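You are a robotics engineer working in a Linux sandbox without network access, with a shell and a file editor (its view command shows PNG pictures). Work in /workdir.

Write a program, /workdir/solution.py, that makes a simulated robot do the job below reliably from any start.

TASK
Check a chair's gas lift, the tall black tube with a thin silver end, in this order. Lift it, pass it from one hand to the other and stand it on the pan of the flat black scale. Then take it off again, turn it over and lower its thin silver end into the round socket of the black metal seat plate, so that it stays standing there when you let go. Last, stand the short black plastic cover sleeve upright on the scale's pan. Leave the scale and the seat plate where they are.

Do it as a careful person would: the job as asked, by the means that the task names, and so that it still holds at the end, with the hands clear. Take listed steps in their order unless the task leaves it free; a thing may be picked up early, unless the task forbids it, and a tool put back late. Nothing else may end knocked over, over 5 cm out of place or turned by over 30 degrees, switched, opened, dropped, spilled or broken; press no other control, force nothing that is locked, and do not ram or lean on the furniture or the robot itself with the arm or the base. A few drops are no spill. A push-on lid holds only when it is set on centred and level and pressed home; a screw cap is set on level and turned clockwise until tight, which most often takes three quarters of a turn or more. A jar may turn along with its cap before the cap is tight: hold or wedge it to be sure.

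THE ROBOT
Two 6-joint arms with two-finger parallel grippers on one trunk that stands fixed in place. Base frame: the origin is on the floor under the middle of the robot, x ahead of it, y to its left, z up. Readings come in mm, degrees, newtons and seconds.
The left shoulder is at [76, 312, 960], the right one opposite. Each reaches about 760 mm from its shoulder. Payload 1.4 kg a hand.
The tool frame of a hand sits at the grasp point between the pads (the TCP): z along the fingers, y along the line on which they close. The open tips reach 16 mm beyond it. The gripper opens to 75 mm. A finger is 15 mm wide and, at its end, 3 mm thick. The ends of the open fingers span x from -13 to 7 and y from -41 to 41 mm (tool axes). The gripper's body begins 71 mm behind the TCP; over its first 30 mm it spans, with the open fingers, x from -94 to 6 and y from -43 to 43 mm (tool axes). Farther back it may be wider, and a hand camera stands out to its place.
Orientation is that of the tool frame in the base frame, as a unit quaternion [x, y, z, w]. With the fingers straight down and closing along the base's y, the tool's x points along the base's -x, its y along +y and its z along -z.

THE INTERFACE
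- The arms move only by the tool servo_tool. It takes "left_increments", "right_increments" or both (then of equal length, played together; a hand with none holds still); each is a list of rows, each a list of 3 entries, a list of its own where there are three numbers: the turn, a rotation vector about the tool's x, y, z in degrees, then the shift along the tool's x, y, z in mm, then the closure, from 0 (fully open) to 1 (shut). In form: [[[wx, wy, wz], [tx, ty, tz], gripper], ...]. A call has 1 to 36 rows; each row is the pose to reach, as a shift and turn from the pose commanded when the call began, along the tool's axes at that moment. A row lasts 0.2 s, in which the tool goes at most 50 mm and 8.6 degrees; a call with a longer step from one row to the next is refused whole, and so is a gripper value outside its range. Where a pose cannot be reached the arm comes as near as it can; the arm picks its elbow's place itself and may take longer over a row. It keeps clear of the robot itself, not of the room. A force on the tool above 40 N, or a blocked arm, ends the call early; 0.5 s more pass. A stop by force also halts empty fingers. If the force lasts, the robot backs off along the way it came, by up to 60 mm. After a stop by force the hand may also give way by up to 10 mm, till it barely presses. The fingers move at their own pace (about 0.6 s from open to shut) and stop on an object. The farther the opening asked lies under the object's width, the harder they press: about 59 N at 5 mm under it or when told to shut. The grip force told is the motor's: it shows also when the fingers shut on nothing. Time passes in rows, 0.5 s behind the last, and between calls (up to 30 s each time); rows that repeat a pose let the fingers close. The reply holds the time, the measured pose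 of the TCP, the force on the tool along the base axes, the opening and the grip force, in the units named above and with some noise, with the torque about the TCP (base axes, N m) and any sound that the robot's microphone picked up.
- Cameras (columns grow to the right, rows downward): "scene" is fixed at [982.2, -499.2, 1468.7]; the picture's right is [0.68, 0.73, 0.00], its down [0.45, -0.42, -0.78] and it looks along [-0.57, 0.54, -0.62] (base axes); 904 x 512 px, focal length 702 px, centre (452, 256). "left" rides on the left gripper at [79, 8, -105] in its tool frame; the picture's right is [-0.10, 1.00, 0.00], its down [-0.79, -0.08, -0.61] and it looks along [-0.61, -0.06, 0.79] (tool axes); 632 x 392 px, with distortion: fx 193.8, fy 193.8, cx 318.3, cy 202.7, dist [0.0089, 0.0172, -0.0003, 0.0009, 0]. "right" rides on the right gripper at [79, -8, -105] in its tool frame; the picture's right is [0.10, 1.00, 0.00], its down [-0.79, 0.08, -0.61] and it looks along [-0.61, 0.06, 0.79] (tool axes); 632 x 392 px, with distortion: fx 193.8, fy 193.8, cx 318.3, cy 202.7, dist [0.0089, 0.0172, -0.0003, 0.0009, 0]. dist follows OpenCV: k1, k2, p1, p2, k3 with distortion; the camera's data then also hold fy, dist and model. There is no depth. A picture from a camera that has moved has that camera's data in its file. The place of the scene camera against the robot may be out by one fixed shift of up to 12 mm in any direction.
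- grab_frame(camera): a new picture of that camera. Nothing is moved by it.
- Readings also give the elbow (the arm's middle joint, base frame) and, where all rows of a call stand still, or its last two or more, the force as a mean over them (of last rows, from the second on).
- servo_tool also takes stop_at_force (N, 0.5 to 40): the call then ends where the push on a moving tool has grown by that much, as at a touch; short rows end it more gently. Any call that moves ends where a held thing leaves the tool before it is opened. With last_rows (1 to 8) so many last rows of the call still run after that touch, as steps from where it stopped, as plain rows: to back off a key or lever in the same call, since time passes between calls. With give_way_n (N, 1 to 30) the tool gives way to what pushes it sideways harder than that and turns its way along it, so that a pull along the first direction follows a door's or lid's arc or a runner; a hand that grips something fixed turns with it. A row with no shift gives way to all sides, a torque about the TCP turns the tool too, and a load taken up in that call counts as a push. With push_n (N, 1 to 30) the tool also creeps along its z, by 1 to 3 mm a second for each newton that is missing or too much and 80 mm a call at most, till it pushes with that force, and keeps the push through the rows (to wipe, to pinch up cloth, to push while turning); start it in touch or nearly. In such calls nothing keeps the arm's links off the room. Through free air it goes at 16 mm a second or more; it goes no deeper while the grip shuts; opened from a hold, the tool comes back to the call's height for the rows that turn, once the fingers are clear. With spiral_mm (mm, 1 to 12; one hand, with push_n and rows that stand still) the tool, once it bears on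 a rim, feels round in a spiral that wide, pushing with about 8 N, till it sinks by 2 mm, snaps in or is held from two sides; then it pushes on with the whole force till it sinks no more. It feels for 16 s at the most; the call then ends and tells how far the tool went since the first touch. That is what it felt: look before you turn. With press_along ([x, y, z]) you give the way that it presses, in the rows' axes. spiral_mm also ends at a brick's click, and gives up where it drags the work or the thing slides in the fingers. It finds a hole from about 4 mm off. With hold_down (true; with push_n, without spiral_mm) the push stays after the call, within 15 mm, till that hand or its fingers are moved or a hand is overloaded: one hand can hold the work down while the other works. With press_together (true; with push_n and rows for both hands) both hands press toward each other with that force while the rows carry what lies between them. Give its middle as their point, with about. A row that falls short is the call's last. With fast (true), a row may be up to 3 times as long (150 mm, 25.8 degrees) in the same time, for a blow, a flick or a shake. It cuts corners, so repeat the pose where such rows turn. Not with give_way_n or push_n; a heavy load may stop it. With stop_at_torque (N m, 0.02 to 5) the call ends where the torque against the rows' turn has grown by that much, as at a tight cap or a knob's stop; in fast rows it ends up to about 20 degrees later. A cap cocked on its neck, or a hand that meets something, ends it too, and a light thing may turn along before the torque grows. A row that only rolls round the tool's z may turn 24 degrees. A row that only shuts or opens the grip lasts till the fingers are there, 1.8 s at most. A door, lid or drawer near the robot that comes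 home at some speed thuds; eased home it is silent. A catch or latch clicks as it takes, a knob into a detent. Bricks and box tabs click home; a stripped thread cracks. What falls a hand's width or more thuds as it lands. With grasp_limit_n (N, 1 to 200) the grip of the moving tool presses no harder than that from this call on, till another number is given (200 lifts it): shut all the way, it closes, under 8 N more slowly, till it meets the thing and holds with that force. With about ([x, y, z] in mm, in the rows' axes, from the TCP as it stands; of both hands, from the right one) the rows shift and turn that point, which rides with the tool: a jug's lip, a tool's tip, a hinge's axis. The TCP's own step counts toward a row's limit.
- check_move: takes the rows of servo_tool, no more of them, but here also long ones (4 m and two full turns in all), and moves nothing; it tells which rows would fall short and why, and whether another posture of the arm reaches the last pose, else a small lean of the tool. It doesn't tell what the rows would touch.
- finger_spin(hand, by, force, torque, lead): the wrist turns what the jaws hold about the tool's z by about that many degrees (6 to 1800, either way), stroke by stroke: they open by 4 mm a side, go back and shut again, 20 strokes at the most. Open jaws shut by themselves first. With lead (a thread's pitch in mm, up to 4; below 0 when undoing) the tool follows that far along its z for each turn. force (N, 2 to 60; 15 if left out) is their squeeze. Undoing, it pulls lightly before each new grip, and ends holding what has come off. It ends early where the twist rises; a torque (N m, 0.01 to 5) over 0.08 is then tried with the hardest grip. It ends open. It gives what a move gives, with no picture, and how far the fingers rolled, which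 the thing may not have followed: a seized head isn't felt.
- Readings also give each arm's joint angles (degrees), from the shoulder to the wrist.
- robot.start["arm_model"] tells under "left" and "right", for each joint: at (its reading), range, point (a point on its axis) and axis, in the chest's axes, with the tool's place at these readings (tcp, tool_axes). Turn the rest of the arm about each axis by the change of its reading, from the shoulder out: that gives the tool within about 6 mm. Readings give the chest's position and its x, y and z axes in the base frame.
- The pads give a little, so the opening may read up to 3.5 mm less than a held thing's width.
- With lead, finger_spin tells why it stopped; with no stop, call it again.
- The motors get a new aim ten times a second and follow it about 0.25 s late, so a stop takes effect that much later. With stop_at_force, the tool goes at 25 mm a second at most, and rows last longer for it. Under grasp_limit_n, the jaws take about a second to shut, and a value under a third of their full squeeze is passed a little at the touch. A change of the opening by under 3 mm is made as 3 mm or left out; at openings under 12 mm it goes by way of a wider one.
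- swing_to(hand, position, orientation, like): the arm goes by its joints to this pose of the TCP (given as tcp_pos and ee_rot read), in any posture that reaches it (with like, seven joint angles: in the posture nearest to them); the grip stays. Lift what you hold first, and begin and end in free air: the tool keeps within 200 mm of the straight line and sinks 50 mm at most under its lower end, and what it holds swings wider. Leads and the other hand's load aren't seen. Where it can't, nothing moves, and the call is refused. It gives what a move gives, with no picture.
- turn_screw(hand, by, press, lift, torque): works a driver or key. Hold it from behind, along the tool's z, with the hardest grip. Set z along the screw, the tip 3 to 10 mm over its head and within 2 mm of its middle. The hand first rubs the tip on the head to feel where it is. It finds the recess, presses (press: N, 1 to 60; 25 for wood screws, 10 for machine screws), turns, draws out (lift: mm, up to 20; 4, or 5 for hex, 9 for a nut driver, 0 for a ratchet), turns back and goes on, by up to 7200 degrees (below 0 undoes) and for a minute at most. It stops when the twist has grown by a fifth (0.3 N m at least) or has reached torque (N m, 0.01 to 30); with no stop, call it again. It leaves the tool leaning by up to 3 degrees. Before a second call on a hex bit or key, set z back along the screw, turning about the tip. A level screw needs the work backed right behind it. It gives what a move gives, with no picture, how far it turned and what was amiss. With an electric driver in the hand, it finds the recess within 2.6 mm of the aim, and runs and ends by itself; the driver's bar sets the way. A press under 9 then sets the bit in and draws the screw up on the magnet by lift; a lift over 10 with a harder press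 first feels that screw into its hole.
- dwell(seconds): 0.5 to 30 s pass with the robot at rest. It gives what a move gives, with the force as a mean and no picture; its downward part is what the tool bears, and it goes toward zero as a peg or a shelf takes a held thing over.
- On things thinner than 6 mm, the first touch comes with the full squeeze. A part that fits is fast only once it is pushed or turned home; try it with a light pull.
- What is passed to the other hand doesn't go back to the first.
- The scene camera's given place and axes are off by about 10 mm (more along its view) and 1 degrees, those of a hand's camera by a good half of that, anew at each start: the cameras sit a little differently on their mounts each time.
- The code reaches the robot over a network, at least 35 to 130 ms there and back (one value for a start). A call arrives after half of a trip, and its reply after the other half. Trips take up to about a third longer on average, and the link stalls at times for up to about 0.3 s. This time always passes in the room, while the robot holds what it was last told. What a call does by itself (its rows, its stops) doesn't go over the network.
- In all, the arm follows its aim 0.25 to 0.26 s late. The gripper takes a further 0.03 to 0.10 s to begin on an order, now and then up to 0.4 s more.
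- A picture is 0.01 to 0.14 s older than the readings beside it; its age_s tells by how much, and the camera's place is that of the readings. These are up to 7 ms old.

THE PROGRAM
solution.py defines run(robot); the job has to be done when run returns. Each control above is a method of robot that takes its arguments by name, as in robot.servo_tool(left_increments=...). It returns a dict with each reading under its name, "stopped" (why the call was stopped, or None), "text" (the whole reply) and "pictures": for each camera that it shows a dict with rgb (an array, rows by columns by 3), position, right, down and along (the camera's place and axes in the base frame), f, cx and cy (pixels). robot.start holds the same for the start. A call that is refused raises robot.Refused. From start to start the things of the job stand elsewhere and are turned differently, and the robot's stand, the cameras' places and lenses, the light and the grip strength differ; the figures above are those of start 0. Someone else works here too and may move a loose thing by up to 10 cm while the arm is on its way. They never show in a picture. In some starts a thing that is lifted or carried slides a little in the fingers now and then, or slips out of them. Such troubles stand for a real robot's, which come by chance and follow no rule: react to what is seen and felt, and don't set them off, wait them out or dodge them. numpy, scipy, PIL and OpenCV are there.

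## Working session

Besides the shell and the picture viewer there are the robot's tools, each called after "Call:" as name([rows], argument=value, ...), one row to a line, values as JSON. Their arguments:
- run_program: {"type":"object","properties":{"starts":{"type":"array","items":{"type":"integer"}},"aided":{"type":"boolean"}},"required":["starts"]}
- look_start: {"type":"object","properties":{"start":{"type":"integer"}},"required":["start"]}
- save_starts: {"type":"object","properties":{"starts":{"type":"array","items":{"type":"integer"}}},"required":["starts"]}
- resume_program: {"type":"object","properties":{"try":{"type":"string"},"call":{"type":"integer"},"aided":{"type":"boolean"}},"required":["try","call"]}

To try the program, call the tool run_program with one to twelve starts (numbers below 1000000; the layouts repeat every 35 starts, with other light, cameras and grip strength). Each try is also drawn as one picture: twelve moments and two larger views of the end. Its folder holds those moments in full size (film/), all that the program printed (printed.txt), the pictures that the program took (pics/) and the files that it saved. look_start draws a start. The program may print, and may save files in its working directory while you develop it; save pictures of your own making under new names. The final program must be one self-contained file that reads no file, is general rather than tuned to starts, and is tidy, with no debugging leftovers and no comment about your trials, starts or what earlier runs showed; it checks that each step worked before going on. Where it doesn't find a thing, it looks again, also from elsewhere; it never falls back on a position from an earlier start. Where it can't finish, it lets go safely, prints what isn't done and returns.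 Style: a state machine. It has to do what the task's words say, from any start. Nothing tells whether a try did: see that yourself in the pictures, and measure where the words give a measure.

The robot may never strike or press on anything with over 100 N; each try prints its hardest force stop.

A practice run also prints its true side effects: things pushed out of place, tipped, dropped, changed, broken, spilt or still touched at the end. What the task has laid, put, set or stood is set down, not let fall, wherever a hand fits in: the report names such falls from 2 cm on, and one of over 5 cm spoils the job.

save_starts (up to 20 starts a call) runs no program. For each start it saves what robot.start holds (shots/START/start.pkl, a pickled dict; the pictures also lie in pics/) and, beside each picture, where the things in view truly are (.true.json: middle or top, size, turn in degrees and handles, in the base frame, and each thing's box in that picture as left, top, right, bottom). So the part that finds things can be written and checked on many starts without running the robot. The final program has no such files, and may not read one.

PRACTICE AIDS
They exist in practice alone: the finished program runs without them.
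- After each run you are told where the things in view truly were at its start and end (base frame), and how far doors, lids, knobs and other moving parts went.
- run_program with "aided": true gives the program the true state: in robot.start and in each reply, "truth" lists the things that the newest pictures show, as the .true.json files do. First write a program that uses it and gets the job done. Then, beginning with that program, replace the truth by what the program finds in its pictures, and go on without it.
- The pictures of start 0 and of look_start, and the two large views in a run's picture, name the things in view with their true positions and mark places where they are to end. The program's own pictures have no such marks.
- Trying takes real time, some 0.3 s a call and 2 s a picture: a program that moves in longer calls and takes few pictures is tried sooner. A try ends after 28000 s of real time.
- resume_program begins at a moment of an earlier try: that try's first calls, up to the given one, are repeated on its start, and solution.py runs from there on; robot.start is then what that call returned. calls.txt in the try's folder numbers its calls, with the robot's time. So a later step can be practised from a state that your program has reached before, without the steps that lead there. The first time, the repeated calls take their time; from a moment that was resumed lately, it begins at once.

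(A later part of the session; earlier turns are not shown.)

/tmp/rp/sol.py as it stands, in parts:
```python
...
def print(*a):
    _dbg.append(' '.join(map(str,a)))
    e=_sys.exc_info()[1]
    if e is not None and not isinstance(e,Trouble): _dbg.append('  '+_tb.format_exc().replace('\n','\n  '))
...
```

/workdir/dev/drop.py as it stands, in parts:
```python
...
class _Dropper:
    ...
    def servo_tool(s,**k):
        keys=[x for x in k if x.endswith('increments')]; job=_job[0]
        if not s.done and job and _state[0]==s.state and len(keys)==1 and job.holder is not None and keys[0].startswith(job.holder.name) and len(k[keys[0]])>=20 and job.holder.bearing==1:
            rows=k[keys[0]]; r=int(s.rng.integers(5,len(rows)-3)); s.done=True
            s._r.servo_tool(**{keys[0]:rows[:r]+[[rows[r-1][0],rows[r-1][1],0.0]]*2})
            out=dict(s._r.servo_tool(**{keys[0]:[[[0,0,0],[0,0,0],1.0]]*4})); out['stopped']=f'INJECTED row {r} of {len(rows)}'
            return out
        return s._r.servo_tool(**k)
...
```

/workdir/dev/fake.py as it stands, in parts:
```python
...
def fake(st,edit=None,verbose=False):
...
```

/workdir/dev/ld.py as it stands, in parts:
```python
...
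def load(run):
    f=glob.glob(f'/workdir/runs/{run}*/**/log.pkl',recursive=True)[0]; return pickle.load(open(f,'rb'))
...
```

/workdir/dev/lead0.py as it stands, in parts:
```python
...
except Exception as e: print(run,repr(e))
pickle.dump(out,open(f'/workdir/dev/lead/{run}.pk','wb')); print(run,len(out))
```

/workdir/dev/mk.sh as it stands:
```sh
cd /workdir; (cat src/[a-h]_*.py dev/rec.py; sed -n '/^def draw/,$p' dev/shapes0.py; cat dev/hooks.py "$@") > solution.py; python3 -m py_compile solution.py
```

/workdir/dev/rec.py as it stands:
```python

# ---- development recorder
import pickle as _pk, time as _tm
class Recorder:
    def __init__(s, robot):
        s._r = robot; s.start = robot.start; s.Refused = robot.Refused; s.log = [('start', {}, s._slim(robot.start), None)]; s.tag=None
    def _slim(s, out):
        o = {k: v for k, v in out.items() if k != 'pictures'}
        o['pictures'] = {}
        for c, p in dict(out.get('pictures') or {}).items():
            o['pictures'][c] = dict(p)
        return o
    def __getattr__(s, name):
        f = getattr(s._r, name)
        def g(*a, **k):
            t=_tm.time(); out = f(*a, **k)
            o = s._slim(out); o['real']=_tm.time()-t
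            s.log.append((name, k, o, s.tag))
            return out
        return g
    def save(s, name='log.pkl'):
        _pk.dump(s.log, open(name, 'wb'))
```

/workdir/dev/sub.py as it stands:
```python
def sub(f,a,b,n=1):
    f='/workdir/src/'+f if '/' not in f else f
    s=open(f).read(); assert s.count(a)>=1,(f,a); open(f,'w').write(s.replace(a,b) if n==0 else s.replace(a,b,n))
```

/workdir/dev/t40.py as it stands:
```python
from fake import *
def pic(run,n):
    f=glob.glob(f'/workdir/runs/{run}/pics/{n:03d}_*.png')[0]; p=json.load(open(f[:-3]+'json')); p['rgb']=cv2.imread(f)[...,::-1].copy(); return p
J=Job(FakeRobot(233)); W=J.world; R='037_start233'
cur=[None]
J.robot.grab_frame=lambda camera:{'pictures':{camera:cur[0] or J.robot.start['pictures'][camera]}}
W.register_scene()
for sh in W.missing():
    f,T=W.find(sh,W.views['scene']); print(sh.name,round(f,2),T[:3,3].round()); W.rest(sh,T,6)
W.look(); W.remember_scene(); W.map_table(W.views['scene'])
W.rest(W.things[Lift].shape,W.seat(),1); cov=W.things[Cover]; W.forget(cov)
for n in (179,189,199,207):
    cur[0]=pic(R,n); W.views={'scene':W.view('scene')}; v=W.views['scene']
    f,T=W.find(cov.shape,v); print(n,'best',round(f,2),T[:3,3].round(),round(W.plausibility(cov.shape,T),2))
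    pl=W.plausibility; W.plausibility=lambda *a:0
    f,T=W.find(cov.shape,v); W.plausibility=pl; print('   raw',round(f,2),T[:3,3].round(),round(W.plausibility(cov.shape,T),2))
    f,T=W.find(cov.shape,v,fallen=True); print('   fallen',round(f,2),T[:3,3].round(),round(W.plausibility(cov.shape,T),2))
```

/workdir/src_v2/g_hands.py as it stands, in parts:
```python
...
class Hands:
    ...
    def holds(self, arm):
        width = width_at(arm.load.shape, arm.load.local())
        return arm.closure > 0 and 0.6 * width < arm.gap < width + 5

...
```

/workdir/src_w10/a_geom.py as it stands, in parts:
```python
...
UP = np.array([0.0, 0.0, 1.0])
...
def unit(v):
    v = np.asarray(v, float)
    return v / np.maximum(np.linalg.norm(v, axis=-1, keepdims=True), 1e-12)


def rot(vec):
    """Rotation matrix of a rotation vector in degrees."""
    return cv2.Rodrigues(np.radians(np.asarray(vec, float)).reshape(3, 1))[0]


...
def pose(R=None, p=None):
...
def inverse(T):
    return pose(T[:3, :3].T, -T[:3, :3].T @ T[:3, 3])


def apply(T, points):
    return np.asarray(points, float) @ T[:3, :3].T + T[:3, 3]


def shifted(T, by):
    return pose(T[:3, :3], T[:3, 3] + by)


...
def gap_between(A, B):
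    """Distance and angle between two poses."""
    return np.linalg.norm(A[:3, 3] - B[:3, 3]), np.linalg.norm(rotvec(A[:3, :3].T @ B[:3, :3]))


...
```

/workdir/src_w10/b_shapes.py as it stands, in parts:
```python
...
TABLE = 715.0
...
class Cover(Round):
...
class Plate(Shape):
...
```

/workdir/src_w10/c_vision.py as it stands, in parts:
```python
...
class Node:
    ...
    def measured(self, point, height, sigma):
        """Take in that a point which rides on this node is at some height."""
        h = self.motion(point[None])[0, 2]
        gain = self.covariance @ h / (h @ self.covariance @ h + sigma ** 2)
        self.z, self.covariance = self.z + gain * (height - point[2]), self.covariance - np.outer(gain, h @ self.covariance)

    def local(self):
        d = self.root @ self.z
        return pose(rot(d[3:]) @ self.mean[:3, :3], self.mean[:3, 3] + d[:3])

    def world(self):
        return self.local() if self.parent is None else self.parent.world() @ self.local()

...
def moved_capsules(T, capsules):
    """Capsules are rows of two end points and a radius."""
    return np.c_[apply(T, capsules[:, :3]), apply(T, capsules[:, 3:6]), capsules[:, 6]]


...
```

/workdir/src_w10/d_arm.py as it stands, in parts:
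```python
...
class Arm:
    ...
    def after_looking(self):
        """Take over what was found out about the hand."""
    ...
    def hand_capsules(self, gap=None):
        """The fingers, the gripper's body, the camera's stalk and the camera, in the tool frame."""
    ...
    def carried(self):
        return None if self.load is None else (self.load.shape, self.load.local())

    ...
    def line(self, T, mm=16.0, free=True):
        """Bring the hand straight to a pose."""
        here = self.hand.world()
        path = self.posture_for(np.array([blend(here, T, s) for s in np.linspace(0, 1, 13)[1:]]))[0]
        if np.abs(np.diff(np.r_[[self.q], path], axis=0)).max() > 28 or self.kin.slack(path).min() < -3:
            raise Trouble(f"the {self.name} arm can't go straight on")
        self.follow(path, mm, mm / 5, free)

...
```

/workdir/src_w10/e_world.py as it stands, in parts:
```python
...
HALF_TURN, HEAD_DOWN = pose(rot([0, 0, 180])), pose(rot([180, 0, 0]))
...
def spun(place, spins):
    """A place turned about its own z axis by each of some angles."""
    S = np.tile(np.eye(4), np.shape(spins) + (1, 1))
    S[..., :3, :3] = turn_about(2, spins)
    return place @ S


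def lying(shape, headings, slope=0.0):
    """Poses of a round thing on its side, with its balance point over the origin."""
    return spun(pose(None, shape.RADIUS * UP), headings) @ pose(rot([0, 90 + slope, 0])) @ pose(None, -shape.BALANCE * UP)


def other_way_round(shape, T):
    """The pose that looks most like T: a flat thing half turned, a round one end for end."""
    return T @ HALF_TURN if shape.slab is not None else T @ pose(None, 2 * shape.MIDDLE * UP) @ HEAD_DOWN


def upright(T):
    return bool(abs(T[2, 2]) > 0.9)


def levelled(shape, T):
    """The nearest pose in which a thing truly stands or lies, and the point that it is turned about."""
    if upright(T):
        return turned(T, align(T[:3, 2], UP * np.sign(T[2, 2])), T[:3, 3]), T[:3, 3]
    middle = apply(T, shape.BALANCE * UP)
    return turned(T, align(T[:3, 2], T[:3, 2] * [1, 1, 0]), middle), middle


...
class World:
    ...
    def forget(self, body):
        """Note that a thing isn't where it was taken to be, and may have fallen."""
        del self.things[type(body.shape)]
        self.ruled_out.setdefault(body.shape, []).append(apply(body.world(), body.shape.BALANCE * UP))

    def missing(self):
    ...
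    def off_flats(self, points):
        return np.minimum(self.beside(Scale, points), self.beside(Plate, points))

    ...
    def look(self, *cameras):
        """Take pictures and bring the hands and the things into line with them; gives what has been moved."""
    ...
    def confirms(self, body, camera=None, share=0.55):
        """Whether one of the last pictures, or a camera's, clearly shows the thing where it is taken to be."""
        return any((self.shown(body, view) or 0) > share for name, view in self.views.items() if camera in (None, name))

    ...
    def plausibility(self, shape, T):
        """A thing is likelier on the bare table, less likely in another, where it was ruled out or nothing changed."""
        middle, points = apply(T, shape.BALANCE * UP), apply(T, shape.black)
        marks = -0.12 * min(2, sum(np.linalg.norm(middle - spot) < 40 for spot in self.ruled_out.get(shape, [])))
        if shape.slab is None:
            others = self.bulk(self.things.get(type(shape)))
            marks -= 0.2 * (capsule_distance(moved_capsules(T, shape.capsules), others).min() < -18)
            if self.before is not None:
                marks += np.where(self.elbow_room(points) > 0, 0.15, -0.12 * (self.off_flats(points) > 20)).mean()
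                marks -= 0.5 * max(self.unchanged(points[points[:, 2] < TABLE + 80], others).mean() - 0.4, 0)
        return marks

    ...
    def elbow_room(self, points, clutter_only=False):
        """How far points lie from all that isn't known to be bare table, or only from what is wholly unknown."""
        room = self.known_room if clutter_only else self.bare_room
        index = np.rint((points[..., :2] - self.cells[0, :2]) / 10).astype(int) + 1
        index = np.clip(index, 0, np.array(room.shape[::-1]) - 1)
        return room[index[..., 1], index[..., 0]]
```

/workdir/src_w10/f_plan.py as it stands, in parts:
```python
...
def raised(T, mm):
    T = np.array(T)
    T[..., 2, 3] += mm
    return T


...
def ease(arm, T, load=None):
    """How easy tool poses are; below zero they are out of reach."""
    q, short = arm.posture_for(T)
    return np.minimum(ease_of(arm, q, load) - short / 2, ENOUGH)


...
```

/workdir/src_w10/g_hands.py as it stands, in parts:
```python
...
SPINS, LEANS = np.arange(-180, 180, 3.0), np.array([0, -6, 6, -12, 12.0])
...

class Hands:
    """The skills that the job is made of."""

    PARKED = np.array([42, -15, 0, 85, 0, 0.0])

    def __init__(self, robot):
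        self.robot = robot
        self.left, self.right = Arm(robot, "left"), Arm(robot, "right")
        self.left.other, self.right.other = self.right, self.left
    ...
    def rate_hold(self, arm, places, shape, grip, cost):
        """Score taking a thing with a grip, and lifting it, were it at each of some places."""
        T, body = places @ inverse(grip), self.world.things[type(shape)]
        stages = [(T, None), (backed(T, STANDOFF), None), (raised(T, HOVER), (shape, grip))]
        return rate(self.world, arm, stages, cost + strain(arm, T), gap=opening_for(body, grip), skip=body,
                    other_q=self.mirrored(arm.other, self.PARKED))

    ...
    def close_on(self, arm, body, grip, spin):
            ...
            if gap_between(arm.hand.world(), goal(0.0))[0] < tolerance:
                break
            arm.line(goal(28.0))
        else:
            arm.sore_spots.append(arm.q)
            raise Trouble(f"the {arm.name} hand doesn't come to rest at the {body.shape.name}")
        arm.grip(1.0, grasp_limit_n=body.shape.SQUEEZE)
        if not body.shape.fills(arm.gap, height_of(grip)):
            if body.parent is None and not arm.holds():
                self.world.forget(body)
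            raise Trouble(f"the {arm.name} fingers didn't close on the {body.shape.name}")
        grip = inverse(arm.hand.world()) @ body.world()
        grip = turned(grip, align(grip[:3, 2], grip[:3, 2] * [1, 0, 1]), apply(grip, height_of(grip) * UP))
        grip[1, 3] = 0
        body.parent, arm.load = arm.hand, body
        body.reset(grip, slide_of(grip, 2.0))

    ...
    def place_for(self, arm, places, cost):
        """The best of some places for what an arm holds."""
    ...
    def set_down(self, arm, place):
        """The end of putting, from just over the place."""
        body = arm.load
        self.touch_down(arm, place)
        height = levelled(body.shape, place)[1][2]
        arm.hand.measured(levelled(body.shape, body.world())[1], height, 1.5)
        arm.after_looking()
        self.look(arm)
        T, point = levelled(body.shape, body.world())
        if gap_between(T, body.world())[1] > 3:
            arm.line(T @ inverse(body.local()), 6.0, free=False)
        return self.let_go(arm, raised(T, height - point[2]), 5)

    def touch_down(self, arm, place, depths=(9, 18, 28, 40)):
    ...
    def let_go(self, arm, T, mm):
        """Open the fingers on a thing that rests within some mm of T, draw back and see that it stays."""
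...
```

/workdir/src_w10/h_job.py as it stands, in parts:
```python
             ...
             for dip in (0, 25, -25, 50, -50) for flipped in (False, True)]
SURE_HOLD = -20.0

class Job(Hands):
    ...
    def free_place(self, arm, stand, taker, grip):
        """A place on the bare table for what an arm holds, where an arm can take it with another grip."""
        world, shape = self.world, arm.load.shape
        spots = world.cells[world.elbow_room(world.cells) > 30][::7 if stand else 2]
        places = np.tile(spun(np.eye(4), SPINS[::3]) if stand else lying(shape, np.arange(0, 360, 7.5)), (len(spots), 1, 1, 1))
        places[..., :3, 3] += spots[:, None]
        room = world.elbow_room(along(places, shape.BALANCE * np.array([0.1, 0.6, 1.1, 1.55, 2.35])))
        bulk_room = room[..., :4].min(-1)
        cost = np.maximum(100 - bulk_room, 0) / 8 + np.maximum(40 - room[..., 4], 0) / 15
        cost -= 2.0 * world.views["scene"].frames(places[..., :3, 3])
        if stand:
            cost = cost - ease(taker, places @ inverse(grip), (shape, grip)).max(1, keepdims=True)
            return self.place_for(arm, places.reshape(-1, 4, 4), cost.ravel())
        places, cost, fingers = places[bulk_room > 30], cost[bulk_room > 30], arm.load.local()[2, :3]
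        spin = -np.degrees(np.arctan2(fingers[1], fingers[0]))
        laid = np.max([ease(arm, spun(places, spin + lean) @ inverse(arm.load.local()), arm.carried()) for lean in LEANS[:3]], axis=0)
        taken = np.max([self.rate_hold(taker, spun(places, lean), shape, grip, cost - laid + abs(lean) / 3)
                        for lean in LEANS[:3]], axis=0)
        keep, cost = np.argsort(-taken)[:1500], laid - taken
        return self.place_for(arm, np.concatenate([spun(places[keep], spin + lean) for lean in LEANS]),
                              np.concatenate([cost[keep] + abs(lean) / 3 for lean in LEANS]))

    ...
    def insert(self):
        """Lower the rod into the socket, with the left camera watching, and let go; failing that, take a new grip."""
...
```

```bash
cd /workdir/dev; cat > /tmp/p1.py <<'E'
import sys; sys.path.insert(0,'/workdir/dev')
from sub import sub
sub('e_world.py','''        """Note that a thing isn't where it was taken to be, and may have fallen."""
        del self.things[type(body.shape)]
        self.ruled_out.setdefault(body.shape, []).append(apply(body.world(), body.shape.BALANCE * UP))
''','''        """Note that a thing has left the hand, or doesn't rest where it was taken to; it may have fallen."""
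        del self.things[type(body.shape)]
        spots = [apply(body.world(), body.shape.BALANCE * UP)] if body.parent is None else []
        self.ruled_out[body.shape] = self.ruled_out.get(body.shape, []) + spots
''')
sub('e_world.py','''                marks += np.where(self.elbow_room(points) > 0, 0.15, -0.12 * (self.off_flats(points) > 20)).mean()
''','''                known = self.elbow_room(points, clutter_only=True) > 0
                marks += np.mean(np.where(known, 0.15, -0.12) * (self.off_flats(points) > 12))
''')
sub('e_world.py','''def other_way_round(shape, T):''','''def perched(shape, places, slope):
    """Poses of a lying thing, tipped by some degrees so that it rests on the rim of one end."""
    middle, a = pose(None, shape.BALANCE * UP), np.radians(abs(slope))
    tipped = places @ middle @ pose(rot([0, slope, 0])) @ inverse(middle)
    return raised(tipped, shape.BALANCE * np.sin(a) - shape.RADIUS * (1 - np.cos(a)))


def other_way_round(shape, T):''')
sub('g_hands.py','''            if body.parent is None and not arm.holds():
''','''            if body.parent is None and not arm.holds() and not self.world.confirms(body, arm.name, 0.7):
''')
sub('g_hands.py','''        height = levelled(body.shape, place)[1][2]
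        arm.hand.measured(levelled(body.shape, body.world())[1], height, 1.5)
        arm.after_looking()
        self.look(arm)
        T, point = levelled(body.shape, body.world())
        if gap_between(T, body.world())[1] > 3:
            arm.line(T @ inverse(body.local()), 6.0, free=False)
        return self.let_go(arm, raised(T, height - point[2]), 5)
''','''        level, (_, _, height) = levelled(body.shape, place)
        arm.hand.measured(levelled(body.shape, body.world())[1], height, 1.5)
        arm.after_looking()
        self.look(arm)
        T, point = levelled(body.shape, body.world())
        if gap_between(level, place)[1] < 1 and gap_between(T, body.world())[1] > 3:
            arm.line(T @ inverse(body.local()), 6.0, free=False)
        return self.let_go(arm, raised(T, (height if upright(T) else TABLE + body.shape.RADIUS) - point[2]), 5)
''')
sub('g_hands.py','''class Hands:''','''def laying_slope(arm):
    """By how much a load has to be tipped when it is laid down, for the hand's bulk to stay off the table."""
    shape, grip = arm.carried()
    bulk = moved_capsules(inverse(grip), arm.hand_capsules()[4:])
    ends = bulk[:, 3:6] - shape.BALANCE * UP
    rises = np.degrees(np.arctan2(-ends[:, :2] @ unit(grip[2, :2]) - bulk[:, 6], np.abs(ends[:, 2])))
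    return -np.sign(ends[rises.argmin(), 2]) * max(5 - rises.min(), 0)


class Hands:''')
sub('h_job.py','''        places, cost, fingers = places[bulk_room > 30], cost[bulk_room > 30], arm.load.local()[2, :3]
        spin = -np.degrees(np.arctan2(fingers[1], fingers[0]))
        laid = np.max([ease(arm, spun(places, spin + lean) @ inverse(arm.load.local()), arm.carried()) for lean in LEANS[:3]], axis=0)
        taken = np.max([self.rate_hold(taker, spun(places, lean), shape, grip, cost - laid + abs(lean) / 3)
                        for lean in LEANS[:3]], axis=0)
        keep, cost = np.argsort(-taken)[:1500], laid - taken
        return self.place_for(arm, np.concatenate([spun(places[keep], spin + lean) for lean in LEANS]),
''','''        places, cost, held = places[bulk_room > 30], cost[bulk_room > 30], arm.load.local()
        tipped = spun(perched(shape, places, laying_slope(arm)), -np.degrees(np.arctan2(held[2, 1], held[2, 0])))
        laid = np.max([ease(arm, spun(tipped, lean) @ inverse(held), arm.carried()) for lean in LEANS[:3]], axis=0)
        taken = np.max([self.rate_hold(taker, spun(places, lean), shape, grip, cost - laid + abs(lean) / 3)
                        for lean in LEANS[:3]], axis=0)
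        keep, cost = np.argsort(-taken)[:1500], laid - taken
        return self.place_for(arm, np.concatenate([spun(tipped[keep], lean) for lean in LEANS]),
''')
sub('h_job.py','SURE_HOLD = -20.0','SURE_HOLD = -16.0')
E
python3 /tmp/p1.py; python3 t40.py | tail -12; cat t36.py | head -40
```

```text
179 best 0.76 [787.  14. 715.] 0.03
   raw 0.73 [787.  14. 715.] 0.03
   fallen 0.49 [802.  48. 748.] 0.03
189 best 0.76 [787.  14. 715.] 0.03
   raw 0.73 [787.  14. 715.] 0.03
   fallen 0.51 [719. 101. 748.] 0.15
199 best 0.76 [787.  14. 715.] 0.03
   raw 0.73 [787.  14. 715.] 0.03
   fallen 0.51 [719. 101. 748.] 0.15
207 best 0.76 [787.  14. 715.] 0.03
   raw 0.73 [787.  14. 715.] 0.03
   fallen 0.51 [719. 101. 748.] 0.15
import sys; from fake import *; fake=sys.modules["fake"]
_sm=fake.smoothed; out=[]
def sm(w,a,way):
    t=time.process_time(); o=_sm(w,a,way); t=time.process_time()-t; s=[]
    for p in(way,o):
        d=np.concatenate([between(x,y) for x,y in zip([a.q]+p,p)]); c=clearance(w,a,d)
        h=0*c
        if a.load is not None: caps=a.capsules(d,load=a.carried())[:,a.LOAD]; h=(np.minimum(caps[...,2],caps[...,5])-caps[...,6]).min(1)-TABLE
        s.append(f'{len(d)*2.5:.0f}d c{np.percentile(c,15):.0f} h{h.mean():.0f}/{h.max():.0f}')
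    out.append([f"{a.name[0]}{'' if a.load is None else a.load.shape.name[0].upper()} {s[0]} > {s[1]} {t:.1f}s",o]); return o
fake.smoothed=sm
_fw=fake.find_way
def fw(w,a,g):
    n=len(out); r=_fw(w,a,g)
    if len(out)>n and r is not out[-1][1]: out[-1][0]+=' REJECTED'
    return r
fake.find_way=fw
for st in map(int,sys.argv[1:]):
    out.clear(); r=fake.fake(st)[1]; print(st,r[-40:]); print('   '+'\n   '.join(o[0] for o in out))
```

```bash
cd /workdir/dev; cat > t42.py <<'E'
import sys; from fake import *; F=sys.modules["fake"]
_J=F.Job
class JJ(_J):
    def __init__(s,r): super().__init__(r); s.passed=s.weighed=True
F.Job=JJ
_ls=F.laying_slope
for k in range(int(sys.argv[1]),int(sys.argv[2])):
    rng=np.random.default_rng(k); st=k%35; info=[]
    def edit(T):
        T['lift']=pose(None,apply(T['plate'],Plate.SOCKET)+(31+290)*UP)@HEAD_DOWN
        while True:
            s=rng.uniform(0,1); p=T['cover'][:3,3]*(1-s)+s*T['scale'][:3,3]+rng.normal(size=3)*[45,45,0]
            d=lambda n,sh:(np.abs(apply(inverse(T[n]),p)[:2])-sh.slab[:2]).max()
            if d('plate',Plate)>45 and (d('scale',Scale)>35 or d('scale',Scale)<-15): break
        p[2]=TABLE+18*(d('scale',Scale)<0); h=rng.uniform(-180,180)
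        T['cover']=shifted(lying(Cover(),h),p); info.append(f'{p.round()} h{h:.0f}')
    J,o=F.fake(st,edit); print(k,info[0],o,flush=True)
E
(python3 t42.py 0 20 > /tmp/a.txt 2>&1 &  python3 t42.py 20 40 > /tmp/b.txt 2>&1; wait); cat /tmp/a.txt /tmp/b.txt | sed 's/ e[0-9-]*//g' | cut -c1-210
```

```text
0 [493.  -7. 733.] h131 r:40/34/-4 | @472,40 c0 3s
1 [639. -68. 715.] h18 r:18/-40/-2 | @352,-629 | r:51/26/3 | @508,-88 c0 10s
2 [652. -36. 715.] h36 r:18/-40/-2 | @375,-563 | r:40/34/3 | @458,19 c8 9s
3 [580.  54. 715.] h84 l:40/34/-4 | @414,90 c0 5s
4 [559. -23. 733.] h134 r:40/34/-10 | @491,-10 c0 4s
5 [418.  -8. 733.] h-161 l:40/34/3 | @444,-10 c14 3s
6 [687. -72. 715.] h63 r:18/-40/-12 | @393,-506 | r:40/34/3 | @493,40 c0 10s
7 [ 619. -112.  715.] h107 r:64/18/-15 | @458,-101 c0 4s
8 [ 548. -139.  733.] h133 r:64/18/-10 | @479,-112 c29 2s
9 [570.   8. 733.] h-170 r:18/40/-2 | @470,-520 | r:40/34/3 | @542,-10 c0 10s
10 [491. -43. 733.] h5 r:46/-20/-6 | @403,-496 | r:40/34/3 | @534,-10 c0 11s
11 [758.   2. 715.] h-127 r:46/64/-15 | @493,40 c0 4s
12 [728.  76. 715.] h-54 l:18/-55/-8 | @366,257 | l:51/26/3 | @563,40 c0 9s
13 [785. 197. 715.] h148 l:46/64/-15 | @540,40 c0 4s
14 [ 444. -162.  733.] h51 r:18/-0/-12 | @389,-606 | r:40/34/3 | @480,-84 c23 11s
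15 [604.  -5. 733.] h26 r:18/-40/-2 | @382,-258 | r:40/34/3 | @522,-15 c0 8s
16 [548.  63. 733.] h-113 l:40/34/-10 | @489,40 c0 3s
17 [535. -33. 733.] h-103 r:18/20/-6 | @411,-550 | r:40/34/3 | @500,-10 c0 10s
18 [489. -84. 733.] h-9 r:18/-0/-2 | @430,-630 | r:40/34/3 | @458,-65 c0 9s
19 [ 714. -123.  715.] h-68 r:18/-0/-12 | @381,-632 | r:40/34/3 | @508,-123 c0 12s
20 [706.  96. 715.] h-33 l:18/-55/-8 | @379,212 | l:51/26/3 | @492,40 c0 8s
21 [436. -65. 733.] h165 r:46/-0/-2 | @375,-573 | r:60/21/3 | @408,-29 c0 11s
22 [698.  38. 715.] h-8 l:18/-55/-8 | @380,171 | l:40/34/3 | @458,-43 c0 8s
23 [582. -24. 733.] h55 r:46/-40/-2 | @375,-563 | r:40/34/3 | @508,-31 c0 10s
24 [612. -71. 715.] h23 r:46/-40/-2 | @365,-603 | r:51/26/3 | @458,-4 c0 11s
25 [632.  18. 715.] h-179 l:46/40/-2 | @489,40 c0 3s
26 [476.  -1. 733.] h20 l:18/-0/-2 | @471,188 | l:40/34/3 | @458,-5 c0 8s
27 [493.  71. 733.] h155 r:40/34/3 | @421,40 c0 4s
28 [446. -13. 733.] h-162 l:46/-0/-2 | @410,247 | l:51/26/3 | @426,-10 c0 11s
29 [ 649. -127.  715.] h-133 r:18/40/-12 | @429,-11 c33 7s
30 [703.   4. 715.] h102 l:40/34/-15 | @457,40 c0 4s
31 [471.  17. 733.] h64 l:40/34/3 | @458,-15 c0 3s
32 [615. -71. 715.] h67 r:46/-40/-2 | @365,-623 | r:51/26/3 | @458,-56 c0 9s
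33 [570. -47. 733.] h32 r:46/-40/-2 | @365,-603 | r:40/34/3 | @505,-10 c0 9s
34 [578. -38. 733.] h8 r:46/-40/-2 | @401,-560 | r:40/34/3 | @508,3 c0 10s
35 [718. 133. 715.] h-145 l:46/55/-8 | @472,40 c0 2s
36 [556. -52. 733.] h-91 r:40/34/3 | @508,-88 c0 4s
37 [ 681. -131.  715.] h-114 r:46/20/-6 | @421,-652 | r:40/34/3 | @458,19 c8 11s
38 [640. 200. 715.] h-36 l:46/-40/-2 | @335,247 | l:51/26/3 | @414,90 c0 12s
39 [505.   0. 733.] h-104 l:64/18/-15 | @491,-10 c0 2s
```

```bash
cd /workdir; sed -i "s/^_WHEN=.*/_WHEN=['pass_over','weigh','lay_down','insert']+['stand_cover']*5/; s/len(k\[keys\[0\]\])>=20/len(k[keys[0]])>=14/" dev/drop.py; sh dev/mk.sh dev/drop.py
```

```text
(no output)
```

Call:
run_program(starts=[233,234,242,243,244,245,246,247,248,249], aided=true)

```text
start 233: the program ran to its end; ended at 525 s after 242 calls; force stops 0; side effects: none; picture: runs/039_start233/film.png
truly, at the start (base frame, mm): gas lift middle [484.0, 108.0, 860.0], turned 88.0 degrees; parts scale pan top [508.0, -31.0, 733.0], turned -90.0 degrees; gas lift socket top [596.0, -268.0, 746.0], turned 148.0 degrees; gas lift cover middle [758.0, -1.0, 746.0], turned -70.0 degrees; height lever middle [442.0, -172.0, 746.0], turned to -0.0 degrees (shut 0.0, open 6.0); parts scale tare button middle [404.0, -86.0, 734.0], slid to -0.0 (shut 0.0, open 2.0); parts scale middle [490.0, -31.0, 724.0], turned -90.0 degrees; tilt tension knob middle [544.0, -350.0, 764.0], turned to 0.0 degrees (shut 0.0, open 720.0); seat plate middle [572.0, -306.0, 746.0], turned 148.0 degrees
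truly, at the end (base frame, mm): gas lift middle [596.0, -268.0, 889.0], turned -24.0 degrees; parts scale pan top [508.0, -31.0, 733.0], turned -90.0 degrees; gas lift socket top [596.0, -268.0, 746.0], turned 148.0 degrees; gas lift cover middle [479.0, -27.0, 764.0], turned -70.0 degrees
truly, parts that move: height lever turns from 0 (shut) to 6 (open) degrees: -0 at the start, -0 to -0 on the way, -0 at the end; parts scale tare button slides from 0 (shut) to 2 (open) mm: -0 at the start, -0 to -0 on the way, -0 at the end; tilt tension knob turns from 0 (shut) to 720 (open) degrees: 0 at the start, 0 to 0 on the way, 0 at the end; inner sleeve of the cover slides from 0 (shut) to 46 (open) mm: -0 at the start, -0 to -0 on the way, -0 at the end; middle sleeve of the cover slides from 0 (shut) to 46 (open) mm: -0 at the start, -0 to -0 on the way, -0 at the end; top drawer slides from 0 (shut) to 380 (open) mm: 0 at the start, 0 to 0 on the way, 0 at the end; driver bit turns from 0 (shut) to 360 (open) degrees: -0 at the start, -0 to -0 on the way, -0 at the end; direction slide slides from 0 (shut) to 12 (open) mm: 0 at the start, 0 to 0 on the way, 0 at the end
Trouble in stand_cover: INJECTED row 8 of 21
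OK

start 234: the program ran to its end; ended at 2487 s after 911 calls; force stops 0; side effects: gas lift on the floor; picture: runs/039_start234/film.png
truly, at the start (base frame, mm): gas lift middle [526.0, 244.0, 860.0], turned 79.0 degrees; parts scale pan top [458.0, -4.0, 733.0], turned -90.0 degrees; gas lift socket top [516.0, -362.0, 746.0], turned -7.0 degrees; gas lift cover middle [674.0, -26.0, 746.0], turned -18.0 degrees; parts scale tare button middle [354.0, -59.0, 734.0], slid to -0.0 (shut 0.0, open 2.0); tilt tension knob middle [527.0, -265.0, 764.0], turned to 0.0 degrees (shut 0.0, open 720.0); parts scale middle [440.0, -4.0, 724.0], turned -90.0 degrees; seat plate middle [521.0, -317.0, 746.0], turned -7.0 degrees
truly, at the end (base frame, mm): parts scale pan top [458.0, 3.0, 733.0], turned -91.0 degrees; gas lift socket top [517.0, -361.0, 746.0], turned -7.0 degrees; gas lift cover middle [674.0, -26.0, 746.0], turned -18.0 degrees
truly, parts that move: parts scale tare button slides from 0 (shut) to 2 (open) mm: -0 at the start, -0 to -0 on the way, -0 at the end; tilt tension knob turns from 0 (shut) to 720 (open) degrees: 0 at the start, 0 to 0 on the way, 0 at the end; inner sleeve of the cover slides from 0 (shut) to 46 (open) mm: -0 at the start, -0 to -0 on the way, -0 at the end; middle sleeve of the cover slides from 0 (shut) to 46 (open) mm: -0 at the start, -0 to -0 on the way, -0 at the end; height lever turns from 0 (shut) to 6 (open) degrees: -0 at the start, -0 to -0 on the way, -0 at the end; top drawer slides from 0 (shut) to 380 (open) mm: 0 at the start, 0 to 0 on the way, 0 at the end; driver bit turns from 0 (shut) to 360 (open) degrees: -0 at the start, -0 to -0 on the way, -0 at the end; middle drawer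 slides from 0 (shut) to 380 (open) mm: 0 at the start, 0 to 0 on the way, 0 at the end
se on the gas lift
Trouble in take_lift: the right hand is held up
Trouble in drag_lift: the gas lift isn't seen where it should be
Trouble in take_lift: the right hand is held up
Trouble in drag_lift: the right fingers didn't close on the gas lift
Trouble in take_lift: the right fingers didn't close on the gas lift
Trouble in take_lift: the right fingers didn't close on the gas lift
Trouble in take_lift: the right fingers didn't close on the gas lift
Trouble in take_lift: the right fingers didn't close on the gas lift
Not done: standing it in the socket; standing the cover sleeve on the scale

start 242: the program ran to its end; ended at 2091 s after 799 calls; force stops 0; side effects: bin was pushed out of place; picture: runs/039_start242/film.png
truly, at the start (base frame, mm): gas lift middle [502.0, 158.0, 860.0], turned -146.0 degrees; parts scale pan top [458.0, -56.0, 733.0], turned -90.0 degrees; gas lift socket top [413.0, -341.0, 746.0], turned -128.0 degrees; gas lift cover middle [608.0, -72.0, 746.0], turned -83.0 degrees; parts scale tare button middle [354.0, -111.0, 734.0], slid to -0.0 (shut 0.0, open 2.0); parts scale middle [440.0, -56.0, 724.0], turned -90.0 degrees; seat plate middle [448.0, -369.0, 746.0], turned -128.0 degrees
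truly, at the end (base frame, mm): parts scale pan top [458.0, -56.0, 733.0], turned -90.0 degrees; gas lift socket top [413.0, -341.0, 746.0], turned -128.0 degrees; gas lift cover middle [608.0, -72.0, 746.0], turned -83.0 degrees; height lever middle [300.0, -484.0, 746.0], turned to -0.0 degrees (shut 0.0, open 6.0); tilt tension knob middle [489.0, -401.0, 764.0], turned to 0.0 degrees (shut 0.0, open 720.0); seat plate middle [448.0, -369.0, 746.0], turned -128.0 degrees
truly, parts that move: parts scale tare button slides from 0 (shut) to 2 (open) mm: -0 at the start, -0 to -0 on the way, -0 at the end; tilt tension knob turns from 0 (shut) to 720 (open) degrees: 0 at the start, 0 to 0 on the way, 0 at the end; height lever turns from 0 (shut) to 6 (open) degrees: -0 at the start, -0 to -0 on the way, -0 at the end; inner sleeve of the cover slides from 0 (shut) to 46 (open) mm: -0 at the start, -0 to -0 on the way, -0 at the end; middle sleeve of the cover slides from 0 (shut) to 46 (open) mm: -0 at the start, -0 to -0 on the way, -0 at the end; driver bit turns from 0 (shut) to 360 (open) degrees: -0 at the start, -0 to -0 on the way, 0 at the end; pack release turns from 0 (shut) to 12 (open) degrees: -0 at the start, -0 to -0 on the way, -0 at the end; driver trigger slides from 0 (shut) to 7 (open) mm: -0 at the start, -0 to -0 on the way, -0 at the end
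es the gas lift
Trouble in drag_lift: the gas lift isn't seen where it should be
Trouble in drag_lift: no hand reaches the gas lift
Trouble in drag_lift: the left fingers didn't close on the gas lift
Trouble in drag_lift: no hand reaches the gas lift
Trouble in search: the gas lift points the other way
Trouble in drag_lift: no hand reaches the gas lift
Trouble in drag_lift: the gas lift needs another grip
Trouble in drag_lift: no hand reaches the gas lift
Trouble in drag_lift: the gas lift isn't seen where it should be
Not done: standing it in the socket; standing the cover sleeve on the scale

start 243: the program ran to its end; ended at 2828 s after 969 calls; force stops 0; side effects: short screw was pushed out of place; picture: runs/039_start243/film.png
truly, at the start (base frame, mm): gas lift middle [506.0, 207.0, 860.0], turned -54.0 degrees; parts scale pan top [505.0, -10.0, 733.0], turned -90.0 degrees; gas lift socket top [422.0, -263.0, 746.0], turned -159.0 degrees; gas lift cover middle [682.0, -125.0, 746.0], turned 160.0 degrees; height lever middle [253.0, -329.0, 746.0], turned to -0.0 degrees (shut 0.0, open 6.0); tilt tension knob middle [457.0, -354.0, 764.0], turned to 0.0 degrees (shut 0.0, open 720.0); seat plate middle [438.0, -305.0, 746.0], turned -159.0 degrees; parts scale tare button middle [401.0, -65.0, 734.0], slid to -0.0 (shut 0.0, open 2.0); parts scale middle [487.0, -10.0, 724.0], turned -90.0 degrees; inner sleeve of the cover middle [682.0, -125.0, 762.0], slid to -0.0 (shut 0.0, open 46.0); middle sleeve of the cover middle [682.0, -125.0, 754.0], slid to -0.0 (shut 0.0, open 46.0)
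truly, at the end (base frame, mm): gas lift middle [714.0, -110.0, 740.0], turned 112.0 degrees; parts scale pan top [505.0, -3.0, 733.0], turned -90.0 degrees; gas lift socket top [422.0, -263.0, 746.0], turned -159.0 degrees; gas lift cover middle [1174.0, -61.0, 746.0], turned -111.0 degrees; height lever middle [253.0, -329.0, 746.0], turned to -0.0 degrees (shut 0.0, open 6.0); tilt tension knob middle [457.0, -354.0, 764.0], turned to 0.0 degrees (shut 0.0, open 720.0); seat plate middle [438.0, -305.0, 746.0], turned -159.0 degrees
truly, parts that move: height lever turns from 0 (shut) to 6 (open) degrees: -0 at the start, -0 to -0 on the way, -0 at the end; tilt tension knob turns from 0 (shut) to 720 (open) degrees: 0 at the start, 0 to 0 on the way, 0 at the end; parts scale tare button slides from 0 (shut) to 2 (open) mm: -0 at the start, -0 to -0 on the way, -0 at the end; inner sleeve of the cover slides from 0 (shut) to 46 (open) mm: -0 at the start, -0 to -0 on the way, -0 at the end; middle sleeve of the cover slides from 0 (shut) to 46 (open) mm: -0 at the start, -0 to -0 on the way, -0 at the end
n moved
Trouble in take_lift: the gas lift needs another grip
Trouble in drag_lift: the gas lift isn't seen where it should be
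Trouble in take_lift: the gas lift needs another grip
Trouble in drag_lift: the right fingers didn't close on the gas lift
Trouble in drag_lift: the gas lift isn't seen where it should be
Trouble in drag_lift: no hand reaches the gas lift
Trouble in take_lift: the gas lift needs another grip
Trouble in drag_lift: no hand reaches the gas lift
Trouble in take_lift: the gas lift needs another grip
Not done: standing it in the socket; standing the cover sleeve on the scale

start 244: the program ran to its end; ended at 456 s after 227 calls; force stops 0; side effects: none; picture: runs/039_start244/film.png
truly, at the start (base frame, mm): gas lift middle [424.0, 172.0, 860.0], turned 6.0 degrees; parts scale pan top [508.0, 3.0, 733.0], turned -90.0 degrees; gas lift socket top [544.0, -278.0, 746.0], turned 174.0 degrees; gas lift cover middle [678.0, -81.0, 746.0], turned 25.0 degrees; height lever middle [363.0, -259.0, 746.0], turned to -0.0 degrees (shut 0.0, open 6.0); parts scale tare button middle [404.0, -52.0, 734.0], slid to -0.0 (shut 0.0, open 2.0); parts scale middle [490.0, 3.0, 724.0], turned -90.0 degrees; tilt tension knob middle [533.0, -375.0, 764.0], turned to 0.0 degrees (shut 0.0, open 720.0); seat plate middle [539.0, -323.0, 746.0], turned 174.0 degrees
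truly, at the end (base frame, mm): gas lift middle [544.0, -278.0, 890.0], turned 78.0 degrees; gas lift socket top [544.0, -278.0, 746.0], turned 174.0 degrees; gas lift cover middle [514.0, -2.0, 764.0], turned 34.0 degrees; height lever middle [364.0, -259.0, 746.0], turned to -0.0 degrees (shut 0.0, open 6.0)
truly, parts that move: height lever turns from 0 (shut) to 6 (open) degrees: -0 at the start, -0 to -0 on the way, -0 at the end; parts scale tare button slides from 0 (shut) to 2 (open) mm: -0 at the start, -0 to -0 on the way, -0 at the end; tilt tension knob turns from 0 (shut) to 720 (open) degrees: 0 at the start, 0 to 0 on the way, 0 at the end; inner sleeve of the cover slides from 0 (shut) to 46 (open) mm: -0 at the start, -0 to -0 on the way, -0 at the end; middle sleeve of the cover slides from 0 (shut) to 46 (open) mm: -0 at the start, -0 to -0 on the way, -0 at the end; top drawer slides from 0 (shut) to 380 (open) mm: 0 at the start, 0 to 0 on the way, 0 at the end; driver bit turns from 0 (shut) to 360 (open) degrees: -0 at the start, -0 to -0 on the way, -0 at the end
Trouble in stand_cover: INJECTED row 17 of 21
OK

start 245: the program ran to its end; ended at 989 s after 516 calls; force stops 0; side effects: none; picture: runs/039_start245/film.png
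truly, at the start (base frame, mm): gas lift middle [431.0, 230.0, 860.0], turned -27.0 degrees; parts scale pan top [472.0, 40.0, 733.0], turned -90.0 degrees; gas lift socket top [401.0, -255.0, 746.0], turned -82.0 degrees; gas lift cover middle [800.0, 103.0, 746.0], turned 116.0 degrees; parts scale tare button middle [368.0, -15.0, 734.0], slid to -0.0 (shut 0.0, open 2.0); tilt tension knob middle [497.0, -241.0, 764.0], turned to 0.0 degrees (shut 0.0, open 720.0); seat plate middle [446.0, -248.0, 746.0], turned -82.0 degrees; parts scale middle [454.0, 40.0, 724.0], turned -90.0 degrees; height lever middle [427.0, -434.0, 746.0], turned to -0.0 degrees (shut 0.0, open 6.0)
truly, at the end (base frame, mm): gas lift middle [626.0, -656.0, 740.0], turned -28.0 degrees; parts scale pan top [472.0, 40.0, 733.0], turned -90.0 degrees; gas lift socket top [401.0, -255.0, 746.0], turned -82.0 degrees; gas lift cover middle [800.0, 103.0, 746.0], turned 116.0 degrees; height lever middle [427.0, -434.0, 746.0], turned to -0.0 degrees (shut 0.0, open 6.0)
truly, parts that move: parts scale tare button slides from 0 (shut) to 2 (open) mm: -0 at the start, -0 to -0 on the way, -0 at the end; tilt tension knob turns from 0 (shut) to 720 (open) degrees: 0 at the start, 0 to 0 on the way, 0 at the end; height lever turns from 0 (shut) to 6 (open) degrees: -0 at the start, -0 to -0 on the way, -0 at the end; inner sleeve of the cover slides from 0 (shut) to 46 (open) mm: -0 at the start, -0 to -0 on the way, -0 at the end; middle sleeve of the cover slides from 0 (shut) to 46 (open) mm: -0 at the start, -0 to -0 on the way, -0 at the end; top drawer slides from 0 (shut) to 380 (open) mm: 0 at the start, 0 to 0 on the way, 0 at the end; driver bit turns from 0 (shut) to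 360 (open) degrees: -0 at the start, -0 to -0 on the way, -0 at the end; direction slide slides from 0 (shut) to 12 (open) mm: 0 at the start, 0 to 0 on the way, 0 at the end
ke_lift: the gas lift isn't seen where it should be
Trouble in drag_lift: no hand reaches the gas lift
Trouble in drag_lift: no hand reaches the gas lift
Trouble in search: index 0 is out of bounds for axis 0 with size 0
Trouble in drag_lift: no hand reaches the gas lift
Trouble in drag_lift: no hand reaches the gas lift
Trouble in drag_lift: no hand reaches the gas lift
Trouble in drag_lift: no hand reaches the gas lift
Trouble in take_lift: the gas lift isn't seen where it should be
Not done: passing the gas lift from hand to hand; standing it on the scale; standing it in the socket; standin

start 246: the program ran to its end; ended at 697 s after 299 calls; force stops 0; side effects: none; picture: runs/039_start246/film.png
truly, at the start (base frame, mm): gas lift middle [521.0, 130.0, 860.0], turned 95.0 degrees; parts scale pan top [508.0, -88.0, 733.0], turned -90.0 degrees; gas lift socket top [504.0, -388.0, 746.0], turned 39.0 degrees; gas lift cover middle [678.0, -24.0, 746.0], turned -24.0 degrees; tilt tension knob middle [444.0, -312.0, 764.0], turned to 0.0 degrees (shut 0.0, open 720.0); parts scale tare button middle [404.0, -143.0, 734.0], slid to -0.0 (shut 0.0, open 2.0); seat plate middle [476.0, -353.0, 746.0], turned 39.0 degrees; parts scale middle [490.0, -88.0, 724.0], turned -90.0 degrees; height lever middle [646.0, -275.0, 746.0], turned to -0.0 degrees (shut 0.0, open 6.0)
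truly, at the end (base frame, mm): gas lift middle [661.0, -386.0, 745.0], turned -134.0 degrees; parts scale pan top [508.0, -88.0, 733.0], turned -90.0 degrees; gas lift socket top [504.0, -388.0, 746.0], turned 38.0 degrees; gas lift cover middle [678.0, -24.0, 746.0], turned -24.0 degrees; tilt tension knob middle [444.0, -312.0, 764.0], turned to 0.0 degrees (shut 0.0, open 720.0); seat plate middle [476.0, -353.0, 746.0], turned 38.0 degrees
truly, parts that move: tilt tension knob turns from 0 (shut) to 720 (open) degrees: 0 at the start, 0 to 0 on the way, 0 at the end; parts scale tare button slides from 0 (shut) to 2 (open) mm: -0 at the start, -0 to -0 on the way, -0 at the end; height lever turns from 0 (shut) to 6 (open) degrees: -0 at the start, -0 to 2.6 on the way, 2.6 at the end; inner sleeve of the cover slides from 0 (shut) to 46 (open) mm: -0 at the start, -0 to -0 on the way, -0 at the end; middle sleeve of the cover slides from 0 (shut) to 46 (open) mm: -0 at the start, -0 to -0 on the way, -0 at the end; top drawer slides from 0 (shut) to 380 (open) mm: 0 at the start, 0 to 0 on the way, 0 at the end; driver bit turns from 0 (shut) to 360 (open) degrees: -0 at the start, -0 to -0 on the way, -0 at the end; pack release turns from 0 (shut) to 12 (open) degrees: -0 at the start, -0 to -0 on the way, -0 at the end
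_lift: there is no room to drag the gas lift
Trouble in drag_lift: there is no room to drag the gas lift
Trouble in drag_lift: there is no room to drag the gas lift
Trouble in drag_lift: there is no room to drag the gas lift
Trouble in drag_lift: there is no room to drag the gas lift
Trouble in drag_lift: there is no room to drag the gas lift
Trouble in drag_lift: there is no room to drag the gas lift
Trouble in drag_lift: there is no room to drag the gas lift
Trouble in drag_lift: there is no room to drag the gas lift
Not done: standing it in the socket; standing the cover sleeve on the scale

start 247: the program ran to its end; ended at 495 s after 244 calls; force stops 0; side effects: none; picture: runs/039_start247/film.png
truly, at the start (base frame, mm): gas lift middle [355.0, 187.0, 860.0], turned -117.0 degrees; parts scale pan top [458.0, 11.0, 733.0], turned -90.0 degrees; gas lift socket top [478.0, -268.0, 746.0], turned 102.0 degrees; gas lift cover middle [759.0, -28.0, 746.0], turned 87.0 degrees; parts scale tare button middle [354.0, -44.0, 734.0], slid to -0.0 (shut 0.0, open 2.0); parts scale middle [440.0, 11.0, 724.0], turned -90.0 degrees; tilt tension knob middle [383.0, -289.0, 764.0], turned to 0.0 degrees (shut 0.0, open 720.0); height lever middle [439.0, -91.0, 746.0], turned to -0.0 degrees (shut 0.0, open 6.0); seat plate middle [434.0, -278.0, 746.0], turned 102.0 degrees
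truly, at the end (base frame, mm): gas lift middle [478.0, -268.0, 889.0], turned -145.0 degrees; gas lift socket top [478.0, -268.0, 746.0], turned 102.0 degrees; gas lift cover middle [469.0, 7.0, 764.0], turned 134.0 degrees; tilt tension knob middle [383.0, -289.0, 764.0], turned to 0.0 degrees (shut 0.0, open 720.0)
truly, parts that move: parts scale tare button slides from 0 (shut) to 2 (open) mm: -0 at the start, -0 to -0 on the way, -0 at the end; tilt tension knob turns from 0 (shut) to 720 (open) degrees: 0 at the start, 0 to 0 on the way, 0 at the end; height lever turns from 0 (shut) to 6 (open) degrees: -0 at the start, -0 to -0 on the way, -0 at the end; inner sleeve of the cover slides from 0 (shut) to 46 (open) mm: -0 at the start, -0 to -0 on the way, -0 at the end; middle sleeve of the cover slides from 0 (shut) to 46 (open) mm: -0 at the start, -0 to -0 on the way, -0 at the end; driver bit turns from 0 (shut) to 360 (open) degrees: -0 at the start, -0 to -0 on the way, -0 at the end; top drawer slides from 0 (shut) to 380 (open) mm: 0 at the start, 0 to 0 on the way, 0 at the end; driver trigger slides from 0 (shut) to 7 (open) mm: -0 at the start, -0 to -0 on the way, -0 at the end
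Trouble in stand_cover: INJECTED row 12 of 27
Trouble in take_cover: the cover sleeve has been moved
OK

start 248: the program ran to its end; ended at 405 s after 214 calls; force stops 0; side effects: none; picture: runs/039_start248/film.png
truly, at the start (base frame, mm): gas lift middle [360.0, 245.0, 860.0], turned -178.0 degrees; parts scale pan top [414.0, 90.0, 733.0], turned -90.0 degrees; gas lift socket top [397.0, -220.0, 746.0], turned -32.0 degrees; gas lift cover middle [610.0, 151.0, 746.0], turned -88.0 degrees; parts scale tare button middle [310.0, 35.0, 734.0], slid to -0.0 (shut 0.0, open 2.0); tilt tension knob middle [449.0, -138.0, 764.0], turned to 0.0 degrees (shut 0.0, open 720.0); parts scale middle [396.0, 90.0, 724.0], turned -90.0 degrees; seat plate middle [421.0, -182.0, 746.0], turned -32.0 degrees; inner sleeve of the cover middle [610.0, 151.0, 762.0], slid to -0.0 (shut 0.0, open 46.0); middle sleeve of the cover middle [610.0, 151.0, 754.0], slid to -0.0 (shut 0.0, open 46.0)
truly, at the end (base frame, mm): gas lift middle [397.0, -220.0, 892.0], turned -63.0 degrees; gas lift socket top [397.0, -220.0, 746.0], turned -32.0 degrees; gas lift cover middle [425.0, 84.0, 764.0], turned -72.0 degrees
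truly, parts that move: parts scale tare button slides from 0 (shut) to 2 (open) mm: -0 at the start, -0 to -0 on the way, -0 at the end; tilt tension knob turns from 0 (shut) to 720 (open) degrees: 0 at the start, 0 to 0 on the way, 0 at the end; inner sleeve of the cover slides from 0 (shut) to 46 (open) mm: -0 at the start, -0 to -0 on the way, -0 at the end; middle sleeve of the cover slides from 0 (shut) to 46 (open) mm: -0 at the start, -0 to -0 on the way, -0 at the end; height lever turns from 0 (shut) to 6 (open) degrees: -0 at the start, -0 to -0 on the way, -0 at the end; top drawer slides from 0 (shut) to 380 (open) mm: 0 at the start, 0 to 0 on the way, 0 at the end; middle drawer slides from 0 (shut) to 380 (open) mm: 0 at the start, 0 to 0 on the way, 0 at the end; pack release turns from 0 (shut) to 12 (open) degrees: -0 at the start, -0 to -0 on the way, -0 at the end
Trouble in stand_cover: INJECTED row 5 of 22
OK

start 249: the program ran to its end; ended at 571 s after 292 calls; force stops 0; side effects: none; picture: runs/039_start249/film.png
truly, at the start (base frame, mm): gas lift middle [501.0, 252.0, 860.0], turned 164.0 degrees; parts scale pan top [491.0, -10.0, 733.0], turned -90.0 degrees; gas lift socket top [459.0, -319.0, 746.0], turned 20.0 degrees; gas lift cover middle [693.0, 29.0, 746.0], turned 67.0 degrees; tilt tension knob middle [427.0, -228.0, 764.0], turned to 0.0 degrees (shut 0.0, open 720.0); parts scale tare button middle [387.0, -65.0, 734.0], slid to -0.0 (shut 0.0, open 2.0); seat plate middle [444.0, -277.0, 746.0], turned 20.0 degrees; parts scale middle [473.0, -10.0, 724.0], turned -90.0 degrees; height lever middle [630.0, -259.0, 746.0], turned to -0.0 degrees (shut 0.0, open 6.0)
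truly, at the end (base frame, mm): gas lift middle [459.0, -319.0, 892.0], turned -99.0 degrees; parts scale pan top [491.0, -10.0, 733.0], turned -90.0 degrees; gas lift socket top [459.0, -319.0, 746.0], turned 20.0 degrees; gas lift cover middle [503.0, 0.0, 764.0], turned 61.0 degrees; tilt tension knob middle [427.0, -228.0, 764.0], turned to 0.0 degrees (shut 0.0, open 720.0)
truly, parts that move: tilt tension knob turns from 0 (shut) to 720 (open) degrees: 0 at the start, 0 to 0 on the way, 0 at the end; parts scale tare button slides from 0 (shut) to 2 (open) mm: -0 at the start, -0 to -0 on the way, -0 at the end; height lever turns from 0 (shut) to 6 (open) degrees: -0 at the start, -0 to -0 on the way, -0 at the end; inner sleeve of the cover slides from 0 (shut) to 46 (open) mm: -0 at the start, -0 to 0.1 on the way, -0 at the end; middle sleeve of the cover slides from 0 (shut) to 46 (open) mm: -0 at the start, -0 to 8.7 on the way, 5 at the end; driver bit turns from 0 (shut) to 360 (open) degrees: -0 at the start, -0 to -0 on the way, -0 at the end; top drawer slides from 0 (shut) to 380 (open) mm: 0 at the start, 0 to 0 on the way, 0 at the end; pack release turns from 0 (shut) to 12 (open) degrees: -0 at the start, -0 to -0 on the way, -0 at the end
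Trouble in stand_cover: INJECTED row 7 of 22
Trouble in lay_cover_down: stopped in row 36 (right hand): the held thing left the tool; the commanded pose is
Trouble in take_cover: stopped in row 7 (right hand): the held thing left the tool; the commanded pose is now 
OK
```

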